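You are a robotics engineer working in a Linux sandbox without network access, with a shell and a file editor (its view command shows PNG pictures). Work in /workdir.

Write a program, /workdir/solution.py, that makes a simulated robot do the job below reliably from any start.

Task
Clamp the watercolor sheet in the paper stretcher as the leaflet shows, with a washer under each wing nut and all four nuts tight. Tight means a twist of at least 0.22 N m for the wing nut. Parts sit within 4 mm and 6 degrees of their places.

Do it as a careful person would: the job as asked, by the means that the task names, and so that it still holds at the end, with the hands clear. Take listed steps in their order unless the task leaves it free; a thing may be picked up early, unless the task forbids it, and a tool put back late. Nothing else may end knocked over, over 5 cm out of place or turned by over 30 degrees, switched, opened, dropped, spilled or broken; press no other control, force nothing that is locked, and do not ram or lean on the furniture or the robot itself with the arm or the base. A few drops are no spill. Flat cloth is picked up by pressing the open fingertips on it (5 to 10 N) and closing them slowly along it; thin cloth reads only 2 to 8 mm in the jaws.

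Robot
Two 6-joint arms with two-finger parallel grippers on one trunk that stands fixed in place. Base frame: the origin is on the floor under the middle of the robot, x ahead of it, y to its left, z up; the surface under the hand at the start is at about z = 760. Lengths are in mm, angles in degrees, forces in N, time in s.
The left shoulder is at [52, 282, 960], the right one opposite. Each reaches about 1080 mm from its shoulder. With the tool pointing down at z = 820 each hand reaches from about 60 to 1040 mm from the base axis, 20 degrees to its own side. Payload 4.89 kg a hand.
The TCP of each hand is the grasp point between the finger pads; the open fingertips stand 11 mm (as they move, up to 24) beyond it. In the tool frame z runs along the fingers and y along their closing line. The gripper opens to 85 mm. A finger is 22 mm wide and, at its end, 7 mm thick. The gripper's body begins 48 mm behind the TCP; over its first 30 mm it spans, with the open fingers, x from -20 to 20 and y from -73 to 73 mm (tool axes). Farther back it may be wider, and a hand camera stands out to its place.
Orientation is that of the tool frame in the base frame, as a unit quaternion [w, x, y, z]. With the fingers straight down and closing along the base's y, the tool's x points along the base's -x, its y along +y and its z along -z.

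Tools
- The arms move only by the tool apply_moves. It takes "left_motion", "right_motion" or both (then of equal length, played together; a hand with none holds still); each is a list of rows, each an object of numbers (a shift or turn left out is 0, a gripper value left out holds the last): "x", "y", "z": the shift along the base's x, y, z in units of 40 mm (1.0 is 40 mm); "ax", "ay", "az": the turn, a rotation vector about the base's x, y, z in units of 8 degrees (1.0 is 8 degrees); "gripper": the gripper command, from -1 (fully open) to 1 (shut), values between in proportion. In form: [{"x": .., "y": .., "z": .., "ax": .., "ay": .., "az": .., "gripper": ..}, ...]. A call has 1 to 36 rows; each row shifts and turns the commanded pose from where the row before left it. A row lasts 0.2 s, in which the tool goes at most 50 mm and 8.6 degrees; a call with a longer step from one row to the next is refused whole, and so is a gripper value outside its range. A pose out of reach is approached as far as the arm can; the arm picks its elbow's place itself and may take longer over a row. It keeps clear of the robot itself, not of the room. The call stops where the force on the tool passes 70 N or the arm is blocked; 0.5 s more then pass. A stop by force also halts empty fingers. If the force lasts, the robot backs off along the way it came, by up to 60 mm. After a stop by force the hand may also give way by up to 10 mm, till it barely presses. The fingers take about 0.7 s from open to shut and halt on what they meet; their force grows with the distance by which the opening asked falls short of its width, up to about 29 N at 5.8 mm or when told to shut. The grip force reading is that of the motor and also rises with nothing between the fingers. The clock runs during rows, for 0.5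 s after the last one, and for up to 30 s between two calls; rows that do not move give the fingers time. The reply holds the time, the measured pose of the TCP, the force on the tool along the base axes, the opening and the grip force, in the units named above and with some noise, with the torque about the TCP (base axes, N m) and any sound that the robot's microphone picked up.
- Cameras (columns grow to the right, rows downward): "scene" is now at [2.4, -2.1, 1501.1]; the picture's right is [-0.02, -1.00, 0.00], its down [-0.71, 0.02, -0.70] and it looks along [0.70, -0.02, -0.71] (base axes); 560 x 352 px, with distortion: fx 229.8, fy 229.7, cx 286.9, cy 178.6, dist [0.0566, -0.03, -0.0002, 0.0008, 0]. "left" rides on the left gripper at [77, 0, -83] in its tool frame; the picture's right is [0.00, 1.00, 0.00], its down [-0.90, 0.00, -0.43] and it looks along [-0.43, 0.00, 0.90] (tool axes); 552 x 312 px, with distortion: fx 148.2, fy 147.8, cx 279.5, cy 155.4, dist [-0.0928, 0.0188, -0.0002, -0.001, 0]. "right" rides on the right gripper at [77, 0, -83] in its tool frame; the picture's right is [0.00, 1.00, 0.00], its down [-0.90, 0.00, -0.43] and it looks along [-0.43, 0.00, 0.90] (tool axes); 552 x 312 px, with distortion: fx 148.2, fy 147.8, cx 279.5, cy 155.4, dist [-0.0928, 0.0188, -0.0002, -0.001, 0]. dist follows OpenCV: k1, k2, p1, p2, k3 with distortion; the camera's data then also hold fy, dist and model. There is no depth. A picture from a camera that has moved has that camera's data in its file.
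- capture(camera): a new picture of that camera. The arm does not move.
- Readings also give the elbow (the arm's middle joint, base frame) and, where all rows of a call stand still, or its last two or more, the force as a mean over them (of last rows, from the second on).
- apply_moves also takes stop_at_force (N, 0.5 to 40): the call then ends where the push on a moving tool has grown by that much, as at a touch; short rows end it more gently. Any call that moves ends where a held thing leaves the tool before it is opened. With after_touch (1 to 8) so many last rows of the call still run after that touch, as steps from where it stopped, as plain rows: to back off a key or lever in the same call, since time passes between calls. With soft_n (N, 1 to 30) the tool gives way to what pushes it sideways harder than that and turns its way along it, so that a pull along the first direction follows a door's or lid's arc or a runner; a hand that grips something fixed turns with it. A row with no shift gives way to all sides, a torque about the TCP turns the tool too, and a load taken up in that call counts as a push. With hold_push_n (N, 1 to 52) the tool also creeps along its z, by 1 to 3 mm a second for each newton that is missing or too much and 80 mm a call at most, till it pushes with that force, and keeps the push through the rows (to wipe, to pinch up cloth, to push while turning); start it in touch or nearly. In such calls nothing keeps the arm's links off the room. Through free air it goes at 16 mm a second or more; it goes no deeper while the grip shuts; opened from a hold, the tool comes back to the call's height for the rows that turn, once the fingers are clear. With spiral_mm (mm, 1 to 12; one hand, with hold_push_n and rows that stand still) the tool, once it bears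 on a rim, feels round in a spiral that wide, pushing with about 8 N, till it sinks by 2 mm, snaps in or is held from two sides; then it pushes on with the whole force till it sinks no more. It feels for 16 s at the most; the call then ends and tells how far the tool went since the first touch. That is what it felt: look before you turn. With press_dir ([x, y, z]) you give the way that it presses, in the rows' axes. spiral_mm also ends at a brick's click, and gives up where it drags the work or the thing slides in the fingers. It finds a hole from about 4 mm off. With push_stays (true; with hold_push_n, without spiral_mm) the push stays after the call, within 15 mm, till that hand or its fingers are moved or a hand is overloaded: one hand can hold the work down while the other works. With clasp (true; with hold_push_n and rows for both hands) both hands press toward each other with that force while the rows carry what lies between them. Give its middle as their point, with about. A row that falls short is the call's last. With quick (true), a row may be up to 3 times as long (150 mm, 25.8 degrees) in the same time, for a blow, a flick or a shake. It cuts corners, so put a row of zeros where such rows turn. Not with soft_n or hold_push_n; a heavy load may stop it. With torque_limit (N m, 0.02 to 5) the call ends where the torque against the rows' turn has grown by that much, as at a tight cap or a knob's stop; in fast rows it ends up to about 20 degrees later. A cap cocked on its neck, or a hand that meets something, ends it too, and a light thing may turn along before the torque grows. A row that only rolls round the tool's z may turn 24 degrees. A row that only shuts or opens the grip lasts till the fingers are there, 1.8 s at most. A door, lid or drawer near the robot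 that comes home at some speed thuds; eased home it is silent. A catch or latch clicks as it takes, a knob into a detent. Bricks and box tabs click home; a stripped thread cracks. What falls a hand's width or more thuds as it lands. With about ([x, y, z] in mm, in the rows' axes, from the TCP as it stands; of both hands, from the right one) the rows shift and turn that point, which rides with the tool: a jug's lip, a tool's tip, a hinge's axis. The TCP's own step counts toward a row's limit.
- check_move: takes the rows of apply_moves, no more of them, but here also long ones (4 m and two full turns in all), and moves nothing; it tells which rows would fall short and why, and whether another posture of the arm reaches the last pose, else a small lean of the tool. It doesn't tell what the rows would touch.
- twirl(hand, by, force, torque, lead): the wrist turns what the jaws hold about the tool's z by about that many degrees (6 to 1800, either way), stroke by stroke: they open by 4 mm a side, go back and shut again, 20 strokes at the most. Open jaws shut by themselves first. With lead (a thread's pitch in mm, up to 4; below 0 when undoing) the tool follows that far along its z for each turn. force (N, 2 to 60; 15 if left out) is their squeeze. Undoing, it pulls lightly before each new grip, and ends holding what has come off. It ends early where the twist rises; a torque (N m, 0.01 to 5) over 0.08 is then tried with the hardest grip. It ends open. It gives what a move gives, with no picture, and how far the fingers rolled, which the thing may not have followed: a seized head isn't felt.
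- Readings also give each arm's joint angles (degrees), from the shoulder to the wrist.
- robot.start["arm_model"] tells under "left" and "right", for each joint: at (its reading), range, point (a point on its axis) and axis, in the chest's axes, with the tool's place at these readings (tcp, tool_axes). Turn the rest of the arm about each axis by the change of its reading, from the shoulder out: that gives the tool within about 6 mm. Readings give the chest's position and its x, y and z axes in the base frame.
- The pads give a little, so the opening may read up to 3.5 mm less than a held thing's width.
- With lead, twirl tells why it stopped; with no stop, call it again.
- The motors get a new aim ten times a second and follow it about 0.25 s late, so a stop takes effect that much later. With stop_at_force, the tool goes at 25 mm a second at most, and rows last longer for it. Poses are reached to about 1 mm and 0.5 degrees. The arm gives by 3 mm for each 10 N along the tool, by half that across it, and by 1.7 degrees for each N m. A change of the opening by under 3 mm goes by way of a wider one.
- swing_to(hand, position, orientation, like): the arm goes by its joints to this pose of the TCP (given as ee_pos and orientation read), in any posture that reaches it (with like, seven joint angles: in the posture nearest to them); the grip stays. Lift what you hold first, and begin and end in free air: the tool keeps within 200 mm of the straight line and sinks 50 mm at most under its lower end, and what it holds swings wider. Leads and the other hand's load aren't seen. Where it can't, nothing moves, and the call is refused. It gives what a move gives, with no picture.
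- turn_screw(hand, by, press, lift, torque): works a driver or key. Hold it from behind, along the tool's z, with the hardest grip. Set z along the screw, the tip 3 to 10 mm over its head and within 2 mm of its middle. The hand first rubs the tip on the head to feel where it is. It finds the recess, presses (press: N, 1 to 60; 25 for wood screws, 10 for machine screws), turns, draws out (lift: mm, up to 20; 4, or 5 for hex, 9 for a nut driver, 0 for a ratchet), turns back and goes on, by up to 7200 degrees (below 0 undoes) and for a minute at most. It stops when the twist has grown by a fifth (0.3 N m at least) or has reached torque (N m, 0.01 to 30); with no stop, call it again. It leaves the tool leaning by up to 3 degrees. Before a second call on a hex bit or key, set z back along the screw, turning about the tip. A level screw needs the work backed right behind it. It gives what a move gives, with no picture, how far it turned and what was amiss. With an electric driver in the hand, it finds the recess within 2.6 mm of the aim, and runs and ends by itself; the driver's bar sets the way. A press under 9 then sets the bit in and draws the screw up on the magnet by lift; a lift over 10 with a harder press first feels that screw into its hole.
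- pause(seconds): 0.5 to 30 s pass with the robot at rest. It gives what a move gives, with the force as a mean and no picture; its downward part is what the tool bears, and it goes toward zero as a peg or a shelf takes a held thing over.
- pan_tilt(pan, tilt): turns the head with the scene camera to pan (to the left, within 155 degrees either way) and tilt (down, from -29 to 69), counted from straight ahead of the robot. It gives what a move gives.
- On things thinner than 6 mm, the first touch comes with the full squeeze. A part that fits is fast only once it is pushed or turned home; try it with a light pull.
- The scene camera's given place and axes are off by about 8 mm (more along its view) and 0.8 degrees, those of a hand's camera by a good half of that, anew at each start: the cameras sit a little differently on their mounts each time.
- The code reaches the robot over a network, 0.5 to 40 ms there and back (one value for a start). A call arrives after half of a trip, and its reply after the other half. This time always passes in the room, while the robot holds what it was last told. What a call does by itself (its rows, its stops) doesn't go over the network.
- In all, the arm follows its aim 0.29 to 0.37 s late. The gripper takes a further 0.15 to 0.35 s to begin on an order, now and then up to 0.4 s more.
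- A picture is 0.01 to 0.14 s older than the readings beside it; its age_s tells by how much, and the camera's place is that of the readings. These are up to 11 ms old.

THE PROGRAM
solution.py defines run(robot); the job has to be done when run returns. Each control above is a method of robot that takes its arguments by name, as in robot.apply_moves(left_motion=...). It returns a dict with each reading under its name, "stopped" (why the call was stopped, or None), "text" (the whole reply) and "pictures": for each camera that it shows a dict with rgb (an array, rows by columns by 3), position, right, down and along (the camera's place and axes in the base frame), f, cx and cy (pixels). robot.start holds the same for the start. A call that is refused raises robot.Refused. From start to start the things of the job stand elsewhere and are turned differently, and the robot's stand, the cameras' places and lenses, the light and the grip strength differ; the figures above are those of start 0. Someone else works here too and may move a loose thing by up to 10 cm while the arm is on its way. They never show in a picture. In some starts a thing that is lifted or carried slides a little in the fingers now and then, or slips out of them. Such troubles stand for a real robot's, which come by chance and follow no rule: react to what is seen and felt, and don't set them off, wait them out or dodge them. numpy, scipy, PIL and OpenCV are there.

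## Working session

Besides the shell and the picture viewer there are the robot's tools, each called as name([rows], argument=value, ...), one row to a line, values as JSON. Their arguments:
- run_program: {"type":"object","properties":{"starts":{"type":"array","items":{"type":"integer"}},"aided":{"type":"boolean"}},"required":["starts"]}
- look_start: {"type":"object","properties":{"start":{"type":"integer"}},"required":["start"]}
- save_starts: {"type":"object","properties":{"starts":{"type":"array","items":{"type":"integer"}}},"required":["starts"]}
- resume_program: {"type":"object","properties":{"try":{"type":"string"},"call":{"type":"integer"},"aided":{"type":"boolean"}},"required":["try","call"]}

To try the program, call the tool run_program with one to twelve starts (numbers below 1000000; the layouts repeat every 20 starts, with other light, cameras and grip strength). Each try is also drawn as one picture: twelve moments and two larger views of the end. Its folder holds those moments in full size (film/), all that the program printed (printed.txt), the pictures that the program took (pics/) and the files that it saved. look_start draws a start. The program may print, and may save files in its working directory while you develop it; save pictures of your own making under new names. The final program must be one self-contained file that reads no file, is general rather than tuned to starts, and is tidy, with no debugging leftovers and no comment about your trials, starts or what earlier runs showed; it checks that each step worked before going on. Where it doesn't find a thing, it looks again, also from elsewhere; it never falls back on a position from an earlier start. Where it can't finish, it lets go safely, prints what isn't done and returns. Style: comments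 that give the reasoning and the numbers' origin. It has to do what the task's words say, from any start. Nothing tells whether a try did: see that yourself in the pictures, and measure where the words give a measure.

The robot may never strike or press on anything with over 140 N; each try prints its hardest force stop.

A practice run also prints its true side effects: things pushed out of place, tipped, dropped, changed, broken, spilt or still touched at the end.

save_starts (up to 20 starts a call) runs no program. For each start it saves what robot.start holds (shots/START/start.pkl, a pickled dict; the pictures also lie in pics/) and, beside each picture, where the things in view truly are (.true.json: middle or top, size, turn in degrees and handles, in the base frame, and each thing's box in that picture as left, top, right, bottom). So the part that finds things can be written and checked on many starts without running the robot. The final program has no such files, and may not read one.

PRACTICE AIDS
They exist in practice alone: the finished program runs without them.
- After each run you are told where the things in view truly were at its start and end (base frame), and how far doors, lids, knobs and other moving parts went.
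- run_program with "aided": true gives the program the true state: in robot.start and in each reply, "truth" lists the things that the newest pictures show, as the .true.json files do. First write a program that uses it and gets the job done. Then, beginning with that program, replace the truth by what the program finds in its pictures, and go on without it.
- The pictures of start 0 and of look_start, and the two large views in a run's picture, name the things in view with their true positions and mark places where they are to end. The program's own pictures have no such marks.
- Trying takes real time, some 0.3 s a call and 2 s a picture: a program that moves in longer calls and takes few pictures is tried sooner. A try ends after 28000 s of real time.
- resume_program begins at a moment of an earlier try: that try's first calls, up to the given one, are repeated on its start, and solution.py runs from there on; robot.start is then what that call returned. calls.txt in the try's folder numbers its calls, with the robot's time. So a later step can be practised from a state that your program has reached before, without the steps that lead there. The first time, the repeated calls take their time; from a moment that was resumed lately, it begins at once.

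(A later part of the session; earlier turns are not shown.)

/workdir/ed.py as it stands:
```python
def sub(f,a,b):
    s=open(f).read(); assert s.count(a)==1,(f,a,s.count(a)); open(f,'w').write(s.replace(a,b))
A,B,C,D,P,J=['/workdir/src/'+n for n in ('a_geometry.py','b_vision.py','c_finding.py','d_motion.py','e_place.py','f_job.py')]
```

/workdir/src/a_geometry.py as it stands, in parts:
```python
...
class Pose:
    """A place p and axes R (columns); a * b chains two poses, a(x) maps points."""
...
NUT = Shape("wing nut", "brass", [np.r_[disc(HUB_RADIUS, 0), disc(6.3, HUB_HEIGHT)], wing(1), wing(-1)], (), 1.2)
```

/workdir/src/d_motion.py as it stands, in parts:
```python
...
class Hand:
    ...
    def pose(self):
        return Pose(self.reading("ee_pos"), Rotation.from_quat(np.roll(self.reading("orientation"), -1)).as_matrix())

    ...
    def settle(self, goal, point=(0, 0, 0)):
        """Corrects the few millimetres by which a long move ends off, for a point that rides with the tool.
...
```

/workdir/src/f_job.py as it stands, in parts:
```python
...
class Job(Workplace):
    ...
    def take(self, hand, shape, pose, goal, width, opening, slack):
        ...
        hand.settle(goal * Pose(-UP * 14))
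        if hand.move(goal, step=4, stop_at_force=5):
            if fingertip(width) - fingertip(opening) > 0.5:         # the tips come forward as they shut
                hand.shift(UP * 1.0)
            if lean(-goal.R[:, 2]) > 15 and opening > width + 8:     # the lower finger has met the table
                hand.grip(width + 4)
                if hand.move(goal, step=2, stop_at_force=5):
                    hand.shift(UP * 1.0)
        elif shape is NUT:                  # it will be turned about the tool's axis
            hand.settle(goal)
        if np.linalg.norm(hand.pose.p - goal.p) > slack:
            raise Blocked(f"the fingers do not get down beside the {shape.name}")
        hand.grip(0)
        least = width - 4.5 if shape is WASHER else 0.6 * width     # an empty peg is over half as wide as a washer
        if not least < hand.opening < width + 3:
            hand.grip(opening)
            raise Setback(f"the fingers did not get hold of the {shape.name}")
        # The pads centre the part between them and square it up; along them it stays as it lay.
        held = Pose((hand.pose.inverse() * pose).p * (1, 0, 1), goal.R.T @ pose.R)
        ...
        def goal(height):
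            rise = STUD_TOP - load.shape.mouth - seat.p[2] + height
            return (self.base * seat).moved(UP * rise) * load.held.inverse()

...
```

```bash
cd /workdir && cat src/e_place.py
```

```text
# ------------------------------------------------------------------------------------------
# The workplace: what is where
# ------------------------------------------------------------------------------------------
# Places count from the middle of the sheet's board, which the program finds first.
# The survey's camera places, yaws and tilts differ widely because the cameras are calibrated on them.
SURVEY = {"left": [((-70, 40, 240), 0, 0), ((-20, 30, 200), 80, 15), ((-20, 190, 200), -80, 0),
                   ((-90, 110, 150), 0, -25), ((-40, 0, 210), 0, 10)],
          "right": [((-70, -480, 250), 0, 10), ((-70, -740, 250), 0, 10), ((-30, -790, 210), 80, 15),
                    ((-30, -660, 210), -80, 0), ((-100, -760, 150), 0, -25)]}
CLOTH_YS = {"left": (-220, 330), "right": (-950, -390)}        # the part of the table that these show
LEAFLET_X = 185.0                   # it stands behind the stretcher
SIDE_WALL_Y = -1000.0               # the room's wall at the table's right end, less the forearm's radius and 30 mm
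WATCH_YS = (-380, -170, 60)         # along the washers' way, from their board to the far end of the stretcher
SEARCH_YS = {"left": (-100, 120), "right": (-320, -540, -760)}  # each view takes in 280 mm to either side


class Workplace:
    """Knows the table, the stretcher and the loose parts, and looks again when they are not where they were."""

    def __init__(self, robot):
        self.rig = Rig(robot)
        self.left, self.right = self.rig.left, self.rig.right
        self.origin = self.base = None
        self.measured_by = None         # the hand whose camera has seen the stretcher since it was last touched
        self.fitted = []                # (shape, pose in the stretcher's frame)
        self.fallen = {}
        self.watched = []               # pictures of the washers' way from before each one was taken
        self.tried = []                 # where the fingers have gone for the present washer or nut
        self.doubted = vec()            # where a part seemed to be gone at the last look before the grip
        self.seen = {shape: [] for shape in (SHEET, SHORT_BAR, LONG_BAR, WASHER, NUT)}

    def first_views(self):
        yield from (View(self.rig.robot.start["pictures"][name]) for name in ("scene", "left"))
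        for y, tilt in ((350, 0), (500, -10), (150, -10)):
            yield self.left.look_from(vec(520, y, 1120), 0, tilt)

    def survey(self):
        """Finds the sheet, which tells how the table is laid out, then calibrates and looks around."""
        sheets = (find_sheet([view], (400, 1050, -100, 750), TABLE_Z + REST_HEIGHT) for view in self.first_views())
        sheet = next((s for s in sheets if s is not None), None)
        if sheet is None:
            raise Unfinished("the sheet was not found")
        self.origin = origin = vec(sheet.p[0] - 36, sheet.p[1], TABLE_Z)        # the washers take the board's near side
        self.left.wall = self.right.wall = origin[0] + LEAFLET_X
        self.right.side_wall = origin[1] + SIDE_WALL_Y
        views = {self.left: [], self.right: []}
        for stations in zip(SURVEY["left"], SURVEY["right"]):
            self.rig.move_both(*(eye(origin + place, yaw, tilt) for place, yaw, tilt in stations))
            for hand in views:
                views[hand].append(hand.look())
        for hand in views:
            area = (origin[0] - 170, origin[0] + 130, *(origin[1] + CLOTH_YS[hand.name]))
            hand.mount = calibrate(views[hand], area)
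            print(hand.name, hand.mount)  #D
            hand.cast = np.median([v.cast for v in views[hand]], 0)
            for view in views[hand]:
                view.cast = hand.cast
                view.set_mount(hand.mount)
        self.base = flat(origin - (0, 300, 0), 90)      # only where to look: between the two boards
        self.base = self.find_base(views[self.right][0]) or self.base
        self.seen[SHEET] = [sheet]
        bars = find_bars(views[self.right], self.strip(-1020, -150))
        for shape in BARS:
            self.seen[shape] = [p for _, s, p in bars if s is shape and not rolled_by(p)][:2]
        self.seen[NUT] = distinct(brass_spots(views[self.right], self.strip(-1020, -150)))[:5]
        print("base", self.base.p, self.base.yaw, {s.name: [p.p.round() for p in v] for s, v in self.seen.items()})  #D

    def strip(self, y_from, y_to):
        """The table from its front edge to the leaflet."""
        return self.origin[0] - 220, self.origin[0] + 180, self.origin[1] + y_from, self.origin[1] + y_to

    def park(self, hand):
        rest = eye(self.origin + (-70, 200 if hand is self.left else -760, 230))
        if np.linalg.norm(hand.pose.p - rest.p) > 20:
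            hand.travel(rest, FULL_OPENING)

    def other(self, hand):
        return self.left if hand is self.right else self.right

    def use(self, hand):
        """Gets the other hand out of this one's way."""
        self.park(self.other(hand))
        return hand

    def hand_for(self, place, target=None):
        """The hand on a part's side; on the stretcher, the other if only that can take it to its target."""
        y = place[1] - self.origin[1]
        hand = self.left if y > -160 else self.right
        if -480 < y < -120 and target is not None:
            hand = max(hand, self.other(hand), key=lambda h: h.reaches(place) and h.reaches(target))
        return self.use(hand)

    def cover(self, base):
        return [(shape, base * seat) for shape, seat in self.fitted]

    def refit_base(self, start, view, freedom, reaches):
        """The stretcher by its rim, or by the frame once the four bars hide most of that."""
        framed = sum(shape in BARS for shape, _ in self.fitted) == 4
        hidden = [] if framed else self.cover(start)
        hidden += [(hand.load.shape, hand.pose * hand.load.held) for hand in (self.left, self.right) if hand.load]
        return fit(FRAME if framed else BASE, start, [view], freedom, reaches, hidden=hidden)

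    def find_base(self, view):
        """Where it was, or else wherever wood shows: all over it, beside the sheet, or with the bars."""
        def refined(start, far=True):
            start = self.refit_base(start, view, ON_LEVEL, (8, 6, 4)) if far else start
            pose = self.refit_base(start, view, ON_LEVEL, (4, 2, 1.5))
            rim = view.project(outline(BASE, pose, view)[0])
            pose.quality *= ramp(sample(view.clear, rim[None]).mean(), 0.3, 0.7)     # one edge alone proves nothing
            return pose

        poses = [refined(self.base, far=False), refined(self.base)]
        if best_of(poses, 0.6) is None:
            for border in (np.inf, 12, 38):
                starts = patches([view], "wood", self.strip(-620, 20), TABLE_Z + SHEET_TOP, *BASE_SIZE[:2], 2, border)
                poses += [refined(facing(p.moved(-UP * SHEET_TOP), self.base.yaw)) for p in starts]
        print("  base fits", [(p.p[:2], round(p.yaw, 2), round(p.quality, 2)) for p in sorted(poses, key=lambda p: -p.quality)[:2]])  #D
        # Something that has fallen onto it may hide half of its rim; that will do where it has not moved.
        return best_of([p for p in poses if p.quality > 0.45 or apart(p.p, self.base.p) < 3], 0.3)

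    def see_base(self, hand):
        """Measures the stretcher from above, its length across the picture.  Returns the view.

        The camera stands 40 mm short of the middle, so that the fingers hide none of the studs.
        """
        for short, height in ((40, 260), (40, 260), (70, 340), (20, 220)):
            yaw = facing(self.base * flat((0, 0, 0), 90), 45 * hand.side).yaw
            view = hand.look_from(self.base(UP * height) - short * toward(yaw), yaw)
            base = self.find_base(view)
            if base is not None:
                stayed = apart(base.p, self.base.p) < 35 and abs(wrap(base.yaw - self.base.yaw)) < 25
                self.base = base
                if stayed:
                    self.measured_by = hand
                    return view
        raise Setback("the stretcher was not found")

    def know_base(self, hand):
        if self.measured_by is not hand:
            self.see_base(hand)

    def is_fitted(self, shape, pose):
        """A nut on any stud may be fast there, so it never counts as loose."""
        if shape is NUT:
            return any(apart(self.base((*stud, 0)), pose.p) < 6 for stud in STUDS)
        return any(s is shape and apart(where.p, pose.p) < 10 for s, where in self.cover(self.base))

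    def spot(self, shape, view):
        """Rough poses of the parts of one kind in a view, with how likely each is to be a loose one."""
        y = view.camera.p[1] - self.origin[1]
        area = self.strip(y - 280, y + 280)
        if shape is SHEET:
            found = [(p.quality, p) for p in [find_sheet([view], area, TABLE_Z + REST_HEIGHT)] if p is not None]
        elif shape is NUT:
            found = [(p.contrast, p) for p in brass_spots([view], area)]
        elif shape is WASHER:
            found = [(p.quality, p) for p in find_washers([view], area, LEVELS)]
        else:       # a true bar's outline scores about 1.7; one that lies oddly may show by its colour alone
            found = [(score / 1.7, p) for score, kind, p in find_bars([view], area) if kind is shape]
            found += [(p.contrast, p) for p in bar_spots(shape, [view], area)]
        fitted = np.zeros(view.rgb.shape[:2], np.uint8)
        for other, where in self.cover(self.base)[1:]:          # all but the sheet
            fitted |= view.paint(other.solids, where, 4)
        shares = [sample(fitted, view.project(p(shape.spine))[None]).mean() for _, p in found]
        return [(score * (1 - 0.7 * share), p) for (score, p), share in zip(found, shares)]

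    def watch(self):
        """Pictures of the washers' way.  They are taken from the same places each time, so shadows stay alike."""
        hand = self.use(self.left)
        return [hand.look_from(self.origin + (-50, y, 240), 0, 10, FULL_OPENING) for y in WATCH_YS]

    def note_washers(self, attempt):
        """Finds those on their pegs, and keeps the pictures for finding the next one again if it falls."""
        views = self.watch()
        pegged = find_washers(views[-1:], self.strip(-200, 200), [TABLE_Z + PEG_HEIGHT])
        self.seen[WASHER], self.tried = pegged[:len(STUDS) - len(self.watched)], []
        self.watched.append(views)

    def tries_at(self, place):
        return sum(apart(place, earlier) < 12 for earlier in self.tried)

    def strays(self, before, count):
        """A fallen washer is hard to tell from the white cloth or paper, but it changes the picture.

        So does an emptied peg, hence places count half for each time that the fingers have been there.
        """
        area = self.origin[[0, 0, 1, 1]] + (-150, 140, WATCH_YS[0] - 140, WATCH_YS[-1] + 200)
        spots = [p for p in changes(before, self.watch(), area, count + 4) if not self.is_fitted(WASHER, p)]
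        print("  changes", [(p.p.round(), round(p.contrast, 3), self.tries_at(p.p)) for p in spots[:7]])  #D
        return sorted(spots, key=lambda p: -p.contrast / 2 ** self.tries_at(p.p))[:count]

    def expect(self, shape, pose, dropped=False):
        """Notes where to look first for a part.  One that fell may have bounced, so it is looked for from above."""
        if dropped:
            self.fallen[shape] = vec(*pose.p[:2], TABLE_Z)
        else:
            self.seen[shape].insert(0, pose)

    def guesses(self, shape):
        """Where a loose part may be: where one fell or was seen, then what new pictures of the table show."""
        place = self.fallen.pop(shape, None)
        if shape is WASHER:
            yield from self.strays(self.watched[-1], 4) if self.tried else ()
        elif place is not None:
            yield from self.near(shape, place)
        while self.seen[shape]:
            guess = self.seen[shape].pop(0)
            yield guess
            if shape is NUT and apart(guess.p, self.base.p) < STUD_X:       # the sheet is needed for setting down
                yield from self.near(shape, self.base.p)
        if shape is WASHER:
            yield from self.strays(self.watched[0], 10)
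        hands = (self.left, self.right) if shape in (SHEET, WASHER) else (self.right, self.left)
        for x, yaw, opening in ((-50, 0, FULL_OPENING), (-10, 70, 20)):
            for hand in hands:
                self.use(hand)
                found = []
                for y in SEARCH_YS[hand.name]:
                    view = hand.look_from(self.origin + (x, y - yaw * hand.side, 240), yaw * hand.side, 10, opening)
                    found += self.spot(shape, view)
                yield from self.likeliest(shape, found, 4)

    def near(self, shape, place):
        """Looks from above for a part around a place on the table."""
        view = self.hand_for(place).look_from(place + (-40, 0, 240), 0, 0, FULL_OPENING)
        found = [(score - apart(p.p, place) / 400, p) for score, p in self.spot(shape, view)]
        return self.likeliest(shape, found, 2)

    def likeliest(self, shape, found, count):
        poses = distinct(p for _, p in sorted(found, key=lambda f: -f[0]) if not self.is_fitted(shape, p))
        return sorted(poses[:count], key=lambda p: self.tries_at(p.p))

    def locate(self, shape, target=None):
        """The hand to use and the exact pose of a loose part, from close pictures by that hand."""
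        inspect = {SHEET: self.inspect_sheet, WASHER: self.inspect_washer, NUT: self.inspect_nut}
        for guess in self.guesses(shape):
            hand = self.use(self.left) if shape is SHEET else self.hand_for(guess.p, target)
            try:
                pose = inspect.get(shape, self.inspect_bar)(hand, shape, guess)
            except Setback:
                continue
            print("locate", shape.name, guess.p, "->", pose and (pose.p, round(pose.yaw, 1), round(lean(pose.R[:, 2]), 1)))  #D
            # The leaflet shows all the parts too, and no hand could grip one that close to it.
            if pose is not None and pose.p[0] < hand.wall - 30 and not self.is_fitted(shape, pose):
                self.expect(shape, pose)        # till it is in the hand
                return hand, pose
        raise Unfinished(f"no loose {shape.name} was found")

    def confirm(self, hand, shape, pose):
        """A last look at whether a part is still there.  Where it is found at the same place again, that look errs."""
        again = fit(shape, pose, [hand.look()], (3, 3, 1, 0, 0, 3), (4, 2, 1.5))
        print("take", shape.name, again.p - pose.p, round(again.quality, 2))  #D
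        if (again.quality < 0.25 or apart(again.p, pose.p) > 3) and apart(pose.p, self.doubted) > 3:
            self.doubted = pose.p
            raise Setback(f"the {shape.name} has been moved")

    def inspect_sheet(self, hand, shape, guess):
        views = [hand.look_from(guess.p + (-40, y, 200), 0, 10, FULL_OPENING) for y in (-40, 90)]
        return find_sheet(views, around(guess.p, 260), guess.p[2])

    def inspect_bar(self, hand, shape, guess):
        """Looks across it, which shows the way that its laps face, and then twice along it."""
        start = facing(flat(guess.p, guess.yaw), 0)
        aside = start.R[:, 1] * (-1 if start.R[:, 1] @ start.p > 0 else 1)     # toward the robot, off the walls
        views = [hand.look_from(start(UP * 140) + 110 * aside, heading(-aside), -15, 40),
                 hand.look_from(start((-55, 0, 140)) + 120 * aside, start.yaw),
                 hand.look_from(start((-55, 0, 170)), start.yaw)]
        return measure_bar(shape, start, views)

    def inspect_washer(self, hand, shape, guess):
        """On its peg it stands out from the grey board.  Elsewhere it takes more views, and more than a last look."""
        def views_from(*offsets):
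            return [hand.look_from(guess.p + (x, y, 150), 0, 0, 32) for x, y in offsets]

        views = views_from((-20, -60), (-20, 0))
        pegged = min((p for p in find_washers(views, around(guess.p, 50), LEVELS)
                      if abs(p.p[2] - TABLE_Z - PEG_HEIGHT) < 1 and not self.tries_at(p.p)),
                     key=lambda p: apart(p.p, guess.p), default=None)
        if pegged is not None and apart(pegged.p, guess.p) < 16:
            return pegged
        stray = find_stray_washer(views + views_from((-110, 0), (-20, 90)), guess.p)
        if stray is None or self.tries_at(stray.p) > 2:
            return pegged
        self.doubted = stray.p
        return stray

    def nut_views(self, hand, place):
        return [hand.look_from(place + (-20, y, 150), 0, 0, 20) for y in (-90, 90, 0)]

    def inspect_nut(self, hand, shape, guess):
        views = self.nut_views(hand, guess.p)
        pose = find_nut(views, guess.p)
        print("  nut", pose and (pose.p, round(pose.quality, 2), lean(pose.R[:, 2])))  #D
        if pose is None:
            return None
        # A free fit's lean is unsure by 10 degrees, so the nut stands unless that fits clearly worse.
        level = min(LEVELS, key=lambda z: abs(z - pose.p[2]))
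        start = flat((*pose.p[:2], level if abs(level - pose.p[2]) < 4.5 else pose.p[2]), pose.yaw)
        upright = fit_nut([start], views, 1, (3, 3, 0, 0, 0, 5))
        return upright if upright.quality > pose.quality - 0.08 else pose
```

```bash
cd /workdir && cat src/a_geometry.py; diff <(cat src_old10/*.py) <(cat src/*.py) | head -200
```

```text
"""Clamps the watercolor sheet in the paper stretcher, in the leaflet's order.

The sheet goes over the four studs, then the two short bars, the two long bars and a washer on
each stud; last, each wing nut is turned down till the wrist reads well over 0.22 N m.

The hand cameras are first calibrated on the table cloth's print.  Each part is found by its
colour, measured by fitting its outline to close pictures, and put on by feel.  Each step is
checked by a picture or a touch, and after a slip or a miss it begins again with a new look.
"""
import itertools

import cv2
import numpy as np
from scipy.optimize import least_squares
from scipy.spatial.transform import Rotation

# ------------------------------------------------------------------------------------------
# Geometry.  Millimetres and degrees throughout; part sizes are measured from close pictures.
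# ------------------------------------------------------------------------------------------
UP = np.array([0.0, 0.0, 1.0])
TABLE_Z = 760.0                 # given with the robot, like the two figures below
CAMERA_IN_TOOL = np.array([77.0, 0.0, -83.0])
FULL_OPENING = 85.0

BASE_SIZE = (236.0, 170.0, 20.0)             # its edges are eased by 1.75 mm
STUD_X, STUD_Y, STUD_TOP = 92.0, 61.0, 47.0     # in the base's frame, from its underside
SHEET_SIZE = (210.0, 148.0, 0.8)
BAR_WIDTH, BAR_HEIGHT = 26.0, 14.0              # the laps are 26 mm long and half as high
PLAY = 0.7                                      # of a bar's holes on their studs, either way
WASHER_RADIUS, WASHER_HEIGHT = 10.0, 5.0
HUB_RADIUS, HUB_HEIGHT = 7.0, 10.5
BOARD_HEIGHT = 8.0                              # the grey boards that the parts come on
REST_HEIGHT, PEG_HEIGHT = 24.0, 15.0            # of the sheet and the washers as they come
SHEET_TOP = BASE_SIZE[2] + SHEET_SIZE[2]        # heights in the stretcher's frame
FRAME_TOP = SHEET_TOP + BAR_HEIGHT
NUT_SEAT = FRAME_TOP + WASHER_HEIGHT
LEVELS = TABLE_Z + np.array([0.0, BOARD_HEIGHT, PEG_HEIGHT, SHEET_TOP, FRAME_TOP])     # what a small part may lie on


def vec(x=0.0, y=0.0, z=0.0):
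    return np.array([x, y, z], float)


def unit(v):
    return v / np.linalg.norm(v, axis=-1, keepdims=True)


def turn(rotvec):
    return Rotation.from_rotvec(rotvec, degrees=True).as_matrix()


def rotvec(matrix):
    return Rotation.from_matrix(matrix).as_rotvec(degrees=True)


def wrap(angle, period=360.0):
    return (angle + period / 2) % period - period / 2


def heading(v):
    return float(np.degrees(np.arctan2(v[1], v[0])))


def toward(yaw):
    return vec(np.cos(np.radians(yaw)), np.sin(np.radians(yaw)))


def lean(v):
    """Angle between a direction and straight up."""
    return float(np.degrees(np.arccos(np.clip(v[2], -1, 1))))


class Pose:
    """A place p and axes R (columns); a * b chains two poses, a(x) maps points."""

    def __init__(self, p=(0, 0, 0), R=np.eye(3)):
        self.p, self.R = np.array(p, float), np.array(R, float)

    def __call__(self, points):
        return np.asarray(points, float) @ self.R.T + self.p

    def __mul__(self, other):
        return Pose(self(other.p), self.R @ other.R)

    def inverse(self):
        return Pose(-self.R.T @ self.p, self.R.T)

    def moved(self, shift, spin=(0, 0, 0)):
        """Shifted, and turned about its own place; both along the outer frame's axes."""
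        return Pose(self.p + shift, turn(spin) @ self.R)

    @property
    def yaw(self):
        return heading(self.R[:, 0])


def flat(p, yaw=0.0):
    return Pose(p, turn(UP * yaw))


def facing(pose, yaw):
    """The same pose of a part that is alike end for end, with its x within 90 degrees of yaw."""
    return pose if abs(wrap(pose.yaw - yaw)) <= 90 else pose * flat((0, 0, 0), 180)


def apart(a, b):
    """The distance between two points as seen from above."""
    return float(np.hypot(*(a - b)[:2]))


def downward(yaw=0.0, tilt=0.0):
    """Tool axes with the fingers down.  The camera looks along yaw; tilt swings them back."""
    return turn(UP * yaw) @ turn((0, tilt, 0)) @ np.diag([-1.0, 1.0, -1.0])


def fingertip(opening):
    """How far the tips stand beyond the TCP: they swing on 57 mm links, from 11 to 24 mm."""
    return 24.2 - 57.0 + np.sqrt(57.0 ** 2 - (opening / 2 - 6.0) ** 2)


def rolled(pose, angle):
    """The pose turned about its own x."""
    return pose * Pose(R=turn((angle, 0, 0)))


def rolled_by(pose):
    """How far a pose is rolled about its x, to the nearest quarter turn."""
    return 90 * round(heading(pose.R[2, ::-1]) / 90)


def box(xs, ys, zs):
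    return np.array(list(itertools.product(xs, ys, zs)), float)


def disc(radius, z, centre=(0.0, 0.0), corners=24):
    a = np.linspace(0, 2 * np.pi, corners, endpoint=False)
    return np.c_[centre[0] + radius * np.cos(a), centre[1] + radius * np.sin(a), np.full(corners, z)]


class Shape:
    """A part as its colour, convex solids (corner lists) and the lower and upper rim of each hole.

    `spacing` is that of the points on its outline, `mouth` the height at which a stud enters it.
    """

    def __init__(self, name, colour, solids, holes=(), spacing=4.0, mouth=0.0):
        self.name, self.colour, self.solids, self.holes = name, colour, solids, holes
        self.spacing, self.mouth = spacing, mouth
        self.corners = np.concatenate(solids)
        self.length = np.ptp(self.corners[:, 0])
        self.spine = np.outer(np.linspace(-0.4, 0.4, 9), (self.length, 0, 0))


def bar_shape(name, hole_x, lap_zs):
    half, sides = BAR_WIDTH / 2, (-BAR_WIDTH / 2, BAR_WIDTH / 2)
    solids = [box((half - hole_x, hole_x - half), sides, (-7, 7)),
              box((-hole_x - half, hole_x + half), sides, lap_zs)]
    holes = [[disc(3.5, z, (s * hole_x, 0), 12) for z in lap_zs] for s in (1, -1)]
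    return Shape(name, "mahogany", solids, holes, 3.0, lap_zs[0])


def wing(side):
    profile = [(5.5, 3), (11, 4.5), (16, 10), (17, 14), (15.5, 18.5), (13, 20), (9.5, 19.5), (7, 15), (5.5, 10)]
    return np.array([(side * r, y, z) for r, z in profile for y in (-1.8, 1.8)])


STUDS = np.array([(STUD_X, STUD_Y), (-STUD_X, -STUD_Y), (STUD_X, -STUD_Y), (-STUD_X, STUD_Y)])

# Frames: x along the length (the wings), z up; the origin is under the middle, for bars in it.
BASE = Shape("stretcher", "pine", [np.r_[box((-118, 118), (-85, 85), (1.75, BASE_SIZE[2] - 1.75)),
                                         box((-116.25, 116.25), (-83.25, 83.25), (0, BASE_SIZE[2]))]])
SHEET = Shape("sheet", "white", [box((-105, 105), (-74, 74), (0, SHEET_SIZE[2]))],
              [[disc(4.5, z, s, 12) for z in (0, SHEET_SIZE[2])] for s in STUDS])
BAR_SIDES = PLAY + BAR_WIDTH * np.array([-0.5, 0.5])       # of a fitted bar, outward from its studs
FRAME = Shape("frame", "mahogany",
              [box((-105, 105), s * (STUD_Y + BAR_SIDES), (SHEET_TOP, FRAME_TOP)) for s in (1, -1)]
              + [box(s * (STUD_X + BAR_SIDES), (-74, 74), (SHEET_TOP, FRAME_TOP)) for s in (1, -1)])
SHORT_BAR = bar_shape("short bar", STUD_Y, (-7, 0))
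LONG_BAR = bar_shape("long bar", STUD_X, (0, 7))
BARS = (SHORT_BAR, LONG_BAR)
WASHER = Shape("washer", "nylon", [np.r_[disc(WASHER_RADIUS, 0), disc(WASHER_RADIUS, WASHER_HEIGHT)]], (), 1.5)
NUT = Shape("wing nut", "brass", [np.r_[disc(HUB_RADIUS, 0), disc(6.3, HUB_HEIGHT)], wing(1), wing(-1)], (), 1.2)


1029c1029
<         self.tried = []                 # where the fingers have gone for the present washer, or in vain for a nut
---
>         self.tried = []                 # where the fingers have gone for the present washer or nut
1206,1208c1206
<             view = self.hand_for(place).look_from(place + (-40, 0, 240), 0, 0, FULL_OPENING)
<             found = [(score - apart(p.p, place) / 400, p) for score, p in self.spot(shape, view)]
<             yield from self.likeliest(shape, found, 2)
---
>             yield from self.near(shape, place)
1210c1208,1211
<             yield self.seen[shape].pop(0)
---
>             guess = self.seen[shape].pop(0)
>             yield guess
>             if shape is NUT and apart(guess.p, self.base.p) < STUD_X:       # the sheet is needed for setting down
>                 yield from self.near(shape, self.base.p)
1222a1224,1229
>     def near(self, shape, place):
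>         """Looks from above for a part around a place on the table."""
>         view = self.hand_for(place).look_from(place + (-40, 0, 240), 0, 0, FULL_OPENING)
>         found = [(score - apart(p.p, place) / 400, p) for score, p in self.spot(shape, view)]
>         return self.likeliest(shape, found, 2)
> 
1304,1305c1311,1312
< WING_WIDTH = 3.6
< CLEAR_OF_WINGS = 52.0           # the wings span 34 mm, and the nut may stand a little off the tool's axis
---
> WING_WIDTH, WING_SPAN = 3.6, 34.0
> CLEAR_OF_WINGS = 52.0           # wider than their span, as the nut may stand a little off the tool's axis
1406c1413,1414
<             hand.shift(UP * 1.0)
---
>             if fingertip(width) - fingertip(opening) > 0.5:         # the tips come forward as they shut
>                 hand.shift(UP * 1.0)
1704c1712
<         """Stands the held nut or washer on the sheet inside the frame, where either hand can take it squarely."""
---
>         """Sets the held nut or washer on the sheet inside the frame, where either hand can take it squarely."""
1714,1715c1722,1723
<         hand.settle(goal.moved(UP * 8))
<         hand.shift(-UP * 10, step=1.2, stop_at_force=3)
---
>         hand.settle(goal.moved(UP * 24))        # clear of any other part that has fallen there
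>         hand.shift(-UP * 26, step=1.2, stop_at_force=3)
1802,1809c1810,1817
<     def take_nut(self, hand, nut):
<         """Takes a nut however it lies.  Returns by how much the tool has to tilt for it to stand."""
<         axis = nut.R[:, 2]
<         if lean(axis) < 35:
<             nut = facing(nut, 0)
<             self.take(hand, NUT, nut, nut * NUT_GRASP, WING_WIDTH, 18, 5)
<             return 0
<         bearing = hand.bearing(nut.p)       # the tool can only tilt so that its camera rises, which sets its yaw
---
>     def nut_grasps(self, hand, nut):
>         """Ways to take a nut, best first, as (fingertips' pose, width, opening, the tool's tilt that stands it up)."""
>         axis, corners = nut.R[:, 2], nut(NUT.corners)
>         if lean(axis) < 35:             # standing: by the wings' faces, or across their tips if a wall is close by
>             across = facing(nut * flat(UP * 7, 90), 0)
>             return [(nut * Pose(UP * NUT_TIPS), WING_WIDTH, 18, 0),
>                     *((across * Pose((x, 0, 0)), WING_SPAN, 46, 0) for x in (6, -6))]
>         bearing = hand.bearing(nut.p)   # the tool can only tilt so that its camera rises, which sets its yaw
1812,1820c1820,1850
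<             corners = nut(NUT.corners)
<             grasp = Pose(corners[corners[:, 2].argsort()[-6:]].mean(0) - UP * 7, downward(yaw))
<             self.take(hand, NUT, nut, grasp * Pose(-UP * fingertip(WING_WIDTH)), WING_WIDTH, 18, 3.5)
<             return min(lean(axis), 65)
<         # On its side: across the wings' tips, 2.5 mm over what the hub lies on.
<         grasp = Pose(nut(UP * 19), downward(yaw, -10))
<         grasp.p[2] = max(nut(UP * 5)[2] - HUB_RADIUS, TABLE_Z) + 2.5
<         self.take(hand, NUT, nut, grasp * Pose(-UP * fingertip(33)), 33, 46, 3.5)
<         return 65
---
>             top = corners[corners[:, 2].argsort()[-6:]].mean(0)
>             return [(flat(top - UP * 7, yaw), WING_WIDTH, 18, min(lean(axis), 65))]
>         # On its side.  To stand it up, the fingers sweep in over its wings and shut on the round hub.  That
>         # takes room, so it first goes to the middle of the sheet, held by the hub's flat faces: there
>         # the fingertips stay above the boards' edges and rests, and beside the wing that stands higher.
>         lowest = corners[:, 2].min()
>         floor = next((z for z in LEVELS if abs(z - lowest) < 3), lowest)
>         sweep = flat((*nut(UP * 14)[:2], floor + 1.4), yaw) * Pose(R=turn((0, -10, 0)))
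>         to_stand = [(sweep, 2 * HUB_RADIUS, 46, 65)]
>         spots = [nut((x, 0, HUB_HEIGHT / 2)) for x in ((5, -5) if nut.R[2, 0] < 0 else (-5, 5))]
>         to_carry = [(facing(flat((x, y, floor + BOARD_HEIGHT + 0.5), yaw + 90), 0), HUB_HEIGHT, 20, 0)
>                     for x, y, _ in spots]
>         return to_stand + to_carry if apart(nut.p, self.base.p) < 25 else to_carry + to_stand
> 
>     def take_nut(self, hand, nut):
>         """Takes a nut however it lies; after two misses at one place, in another way.  Returns that way's tilt."""
>         nut = facing(nut, 0)
>         ways = self.nut_grasps(hand, nut)
>         first = self.tries_at(nut.p) // 2 % len(ways)
>         self.tried.append(nut.p)
>         for tips, width, opening, tilt in ways[first:] + ways[:first]:
>             try:
>                 slack = 5 if lean(nut.R[:, 2]) < 35 else 3.5        # leaves the pads 2 to 3 mm of the nut
>                 self.take(hand, NUT, nut, tips * from_above(vec(), width), width, opening, slack)
>                 self.tried = []
>                 return tilt
>             except Blocked:
>                 print("SETBACK (blocked", width, ")")  #D
>                 self.doubted = nut.p
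>         self.expect(NUT, nut, dropped=True)         # another nut may be in the way, which then has to go first
>         raise Setback("the fingers do not get down beside the wing nut")
1923c1953
<             for _ in range(4):
---
>             for _ in range(5):
1926,1931c1956
<                 try:
<                     tilt = self.take_nut(hand, nut)
<                 except Blocked:             # perhaps by another nut, which then has to go first
<                     self.tried.append(nut.p)
<                     self.expect(NUT, nut, dropped=True)
<                     raise
---
>                 tilt = self.take_nut(hand, nut)
```

```bash
cd /workdir && cp -r src src_old11 && cat > e10.py <<'EOF'
from ed import *
sub(J, '''        elif shape is NUT:                  # it will be turned about the tool's axis
            hand.settle(goal)
''', '''        elif shape is NUT and goal.p[2] < hand.pose.p[2] - 1:       # it will be turned about the tool's axis
            hand.settle(Pose((*goal.p[:2], hand.pose.p[2]), goal.R))
''') if False else None
EOF
grep -n "take wing nut" -B2 -A3 runs/030_start*/printed.txt | head -40; ls runs | tail -30; cat lg.sh sm.sh nl.py
```

```text
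030_start291
030_start294
030_start296
030_start297
031_start300
031_start301
031_start304
031_start309
031_start310
031_start312
031_start313
031_start314
031_start315
031_start316
031_start318
031_start319
032_start304
032_start309
032_start310
032_start315
032_start316
032_start319
033_start304
033_start309
033_start315
033_start319
034_start300
034_start310
034_start312
034_start315
#!/bin/bash
# lg.sh run from to [width]
awk -v a=$2 -v b=$3 '/^#[0-9]/{n=substr($1,2)+0} n>=a&&n<=b' runs/$1*/log.txt | sed -E 's/np.float64//g; s/array//g; s/([0-9]\.[0-9]{2})[0-9]+/\1/g; s/ +/ /g; s/\[ /[/g; s/ \]/]/g; s/stopped in row ([0-9]+) \([a-z]+ hand\): the/STOP\1/; s/force on the tool changed by as much as was asked.*/touch/; s/.stop_at_force.: /saf/' | cut -c1-${4:-170}
#!/bin/bash
# summary of a run: sm.sh 016_start60 [from] [to]
awk -v a=${2:-0} -v b=${3:-99999} '/^#[0-9]/{n=substr($1,2)+0; next} n>=a&&n<=b{print "#" n, $0}' runs/$1*/log.txt | grep -vE "base fits|hover base|^#[0-9]+ (left|right|base) |  bar |  washer " | sed -E 's/np.float64//g; s/array//g; s/([0-9]\.[0-9]{2})[0-9]+/\1/g; s/ +/ /g; s/\[ /[/g; s/ \]/]/g' | cut -c1-${4:-130}
import sys,re,glob
# per take of a nut: pose, lowest z, width after the grip
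for run in sys.argv[1:]:
    print(run)
    L=open(glob.glob('runs/%s*/log.txt'%run)[0]).read().split('\n')
    n=0
    for i,l in enumerate(L):
        m=re.match(r'#(\d+)',l)
        if m: n=int(m.group(1))
        if l.startswith('locate wing nut') and 'None' not in l:
            s=re.sub(r'np.float64|array|[()]','',l.split('->')[1]); s=re.sub(r' +',' ',s)
            q=re.sub(r'np.float64|array|[()]','',L[i-1]).split(',')[-2] if L[i-1].startswith('  nut') else ''
            out=[];last=None;on=False
            for k in L[i+1:i+70]:
                if k.startswith('locate'): break
                if k.startswith('take'): on=True
                if k.startswith('SETBACK'): out.append('['+k[8:].replace('the fingers ','')[:14]+']')
                if k.startswith('STAND'): out.append('STAND'); break
                m=re.match(r'#\d+ t\d+ \w n\d+ \[\s*(\S+)\s+(\S+)\s+(\S+?)\s*\].* w (\S+)(.*)',k)
                if m and on:
                    w=float(m.group(4))
                    if 'stopped' in m.group(5): out.append('stop@%s'%m.group(3))
                    if last is not None and w<last-2 and float(m.group(3))<826: out.append('z%s w%.1f'%(m.group(3),w))
                    last=w
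            print(' #%d'%n,s,'q',q,' '.join(out))
```

```bash
cd /workdir && for r in 030_start291 030_start294; do grep -A7 "^take wing nut" runs/$r/log.txt | sed -E 's/np.float64//g; s/array//g; s/([0-9]\.[0-9]{2})[0-9]+/\1/g; s/ +/ /g; s/\[ /[/g; s/ \]/]/g' | cut -c1-75; done | head -60
```

```text
take wing nut [-0.25 -0.19 -0.22] 0.8
#397 t585 r n3 [726.1 -246.9 817.4] yaw -4.2 lean 0.3 F [-0.3 0.1 -0.3] T [
#398 t586 r n4 [726.3 -246. 803.5] yaw -4.2 lean 0.5 F [-0.3 0.4 -0.9] T [-
#399 t588 r n3 [726. -246. 804.7] yaw -4.2 lean 0.5 F [-0.9 -0.6 0.8] T [-0
#400 t589 r n3 [727.2 -246.1 804.6] yaw -4.2 lean 0.3 F [0.6 -0.4 -0.2] T [
#401 t590 r n3 [726.1 -245.8 804.7] yaw -4.2 lean 0.3 F [-0.3 0.4 -1.2] T [
#402 t592 r n3 [725.9 -247.1 803.6] yaw -4.2 lean 0.3 F [-0.1 0.4 0.7] T [0
#403 t593 r n1 [725.9 -247.1 803.6] yaw -4.2 lean 0.3 F [0.7 0.4 0.7] T [0.
--
take wing nut [0.4 -0.07 -0.19] 0.63
#485 t753 r n3 [622.2 -477.9 817.8] yaw 29.5 lean 0.2 F [-0.5 0.7 -0.3] T [
#486 t755 r n3 [622. -480.1 818.] yaw 29.5 lean 0.2 F [-0.1 -0.5 1.] T [-0.
#487 t756 r n3 [620.9 -479.8 818.] yaw 29.5 lean 0.2 F [-0.3 0.7 0.1] T [0.
#488 t757 r n4 [621.1 -479.9 803.5] yaw 29.8 lean 0.2 F [0.1 0.2 -0.1] T [0
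#489 t759 r n1 [621.1 -479.9 803.4] yaw 29.8 lean 0.2 F [0. 0.3 0.6] T [-0.
#490 t760 r n3 [620.5 -479.6 828.6] yaw 29.8 lean 0.3 F [-0.3 -0.2 -1.7] T 
#491 t761 r n1 [620.8 -479.8 867.7] yaw 29.8 lean 0.3 F [0.3 -0.3 0.3] T [0
--
take wing nut [0.34 0.45 -0.02] 0.65
#570 t914 r n3 [662.2 -194.2 810.5] yaw 11.7 lean 0.3 F [-0.1 1. 0.7] T [-0
#571 t915 r n3 [663.2 -195.4 810.8] yaw 11.7 lean 0.3 F [-0.5 -0.5 -0.4] T 
#572 t916 r n4 [662.3 -195.3 796.9] yaw 11.7 lean 0.3 F [-0.9 0.5 -0.7] T [
#573 t918 r n1 [662.3 -195.3 796.9] yaw 11.7 lean 0.3 F [-0.7 0.2 0.3] T [0
#574 t919 r n3 [662.6 -195.2 821.1] yaw 11.7 lean 0.3 F [-0.1 0.9 -0.4] T [
#575 t920 r n2 [660.5 -195.5 868.6] yaw 11.7 lean 0.3 F [-0.1 0.3 0.2] T [-
#576 t924 r n15 [699.8 69.9 874.8] yaw 127.9 lean 0.6 F [0.9 0.7 0.3] T [-0
--
take wing nut [-0.48 0.51 -0.04] 0.76
#653 t1071 r n3 [599.2 -532.2 809.7] yaw -14.3 lean 0.3 F [0.4 0.2 -0.4] T 
#654 t1072 r n3 [598.1 -531.1 809.7] yaw -14.3 lean 0.3 F [-0.6 0.3 0.3] T 
#655 t1073 r n3 [599.2 -531.3 809.8] yaw -14.3 lean 0.3 F [0.1 0.1 0.] T [0
#656 t1075 r n4 [600.2 -531.5 797.] yaw -14.2 lean 0.3 F [-0.5 0.2 -0.2] T 
#657 t1076 r n1 [600.3 -531.5 796.9] yaw -14.2 lean 0.3 F [0.6 0.5 0.1] T [
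#658 t1077 r n3 [600. -530.6 821.4] yaw -14.2 lean 0.3 F [-0.7 0.9 -0.7] T 
#659 t1078 r n2 [600.1 -530.6 867.1] yaw -14.2 lean 0.3 F [-0.3 0.2 0.6] T 
--
take wing nut [-0.08 -0.05 -0.28] 0.64
#717 t1141 r n3 [659.1 -343.7 818.] yaw 50.7 lean 0.1 F [-0.1 -0.2 -0.5] T 
#718 t1142 r n3 [658.9 -345.8 818.] yaw 50.7 lean 0.1 F [0.6 -0.7 0.8] T [-
#719 t1144 r n3 [659. -344.7 817.7] yaw 50.7 lean 0.1 F [0.3 -0.6 0.3] T [0
#720 t1145 r n4 [659. -344.9 804.2] yaw 50.7 lean 0.1 F [-0.6 0. -0.1] T [0
#721 t1147 r n1 [658.9 -344.9 804.1] yaw 50.2 lean 0.1 F [-0.6 -0.2 -0.9] T
#722 t1148 r n3 [659.1 -344.1 828.6] yaw 50.2 lean 0.1 F [-0.1 0.8 0.] T [0
#723 t1149 r n1 [657.8 -343.9 868.] yaw 50.2 lean 0.1 F [0. -0.1 1.3] T [0.
take wing nut [0.07 0.02 -0.] 0.65
#362 t564 r n3 [763.5 -320.4 817.] yaw 6.7 lean 0.3 F [-0.2 0.4 -0.4] T [-0
#363 t565 r n3 [764.6 -321.4 817.] yaw 6.7 lean 0.3 F [0.2 -0.3 0.6] T [0.0
#364 t566 r n3 [764.7 -320.3 818.] yaw 6.7 lean 0.3 F [0.5 -0.9 -0.1] T [0.
#365 t568 r n4 [763.8 -319.1 804.6] yaw 6.8 lean 0.3 F [1.1 -0.2 0.] T [0. 
#366 t569 r n3 [764.1 -320.2 805.2] yaw 6.8 lean 0.3 F [-0.4 0.1 -0.6] T [-
#367 t571 r n3 [765.2 -320.3 804.1] yaw 6.8 lean 0.3 F [0.2 0.7 -0.1] T [0.
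#368 t572 r n3 [762.8 -320.1 803.8] yaw 6.8 lean 0.3 F [-0.2 0. 0.3] T [-0.
--
take wing nut [-0.23 -0.24 -0.18] 0.44
#451 t733 r n3 [628.9 -382. 800.2] yaw 96.2 lean 10.0 F [0.4 0.2 0.3] T [-0
#452 t734 r n3 [628.9 -381.7 799.5] yaw 96.2 lean 10.0 F [0.2 1.1 0.4] T [0
#453 t736 r n3 [629. -382.8 799.3] yaw 96.2 lean 10.0 F [0.5 -0.3 0.] T [-0
#454 t737 r n4 [628.7 -380.6 785.5] yaw 96.2 lean 10.0 F [-0.7 0.3 -0.7] T 
#455 t739 r n1 [629.5 -380.6 788.8] yaw 96.5 lean 10.2 F [-0.6 -0.4 7.9] T 
#456 t741 r n3 [628.4 -380. 810.7] yaw 96.6 lean 10.1 F [-1.4 -0.1 0.] T [-
```

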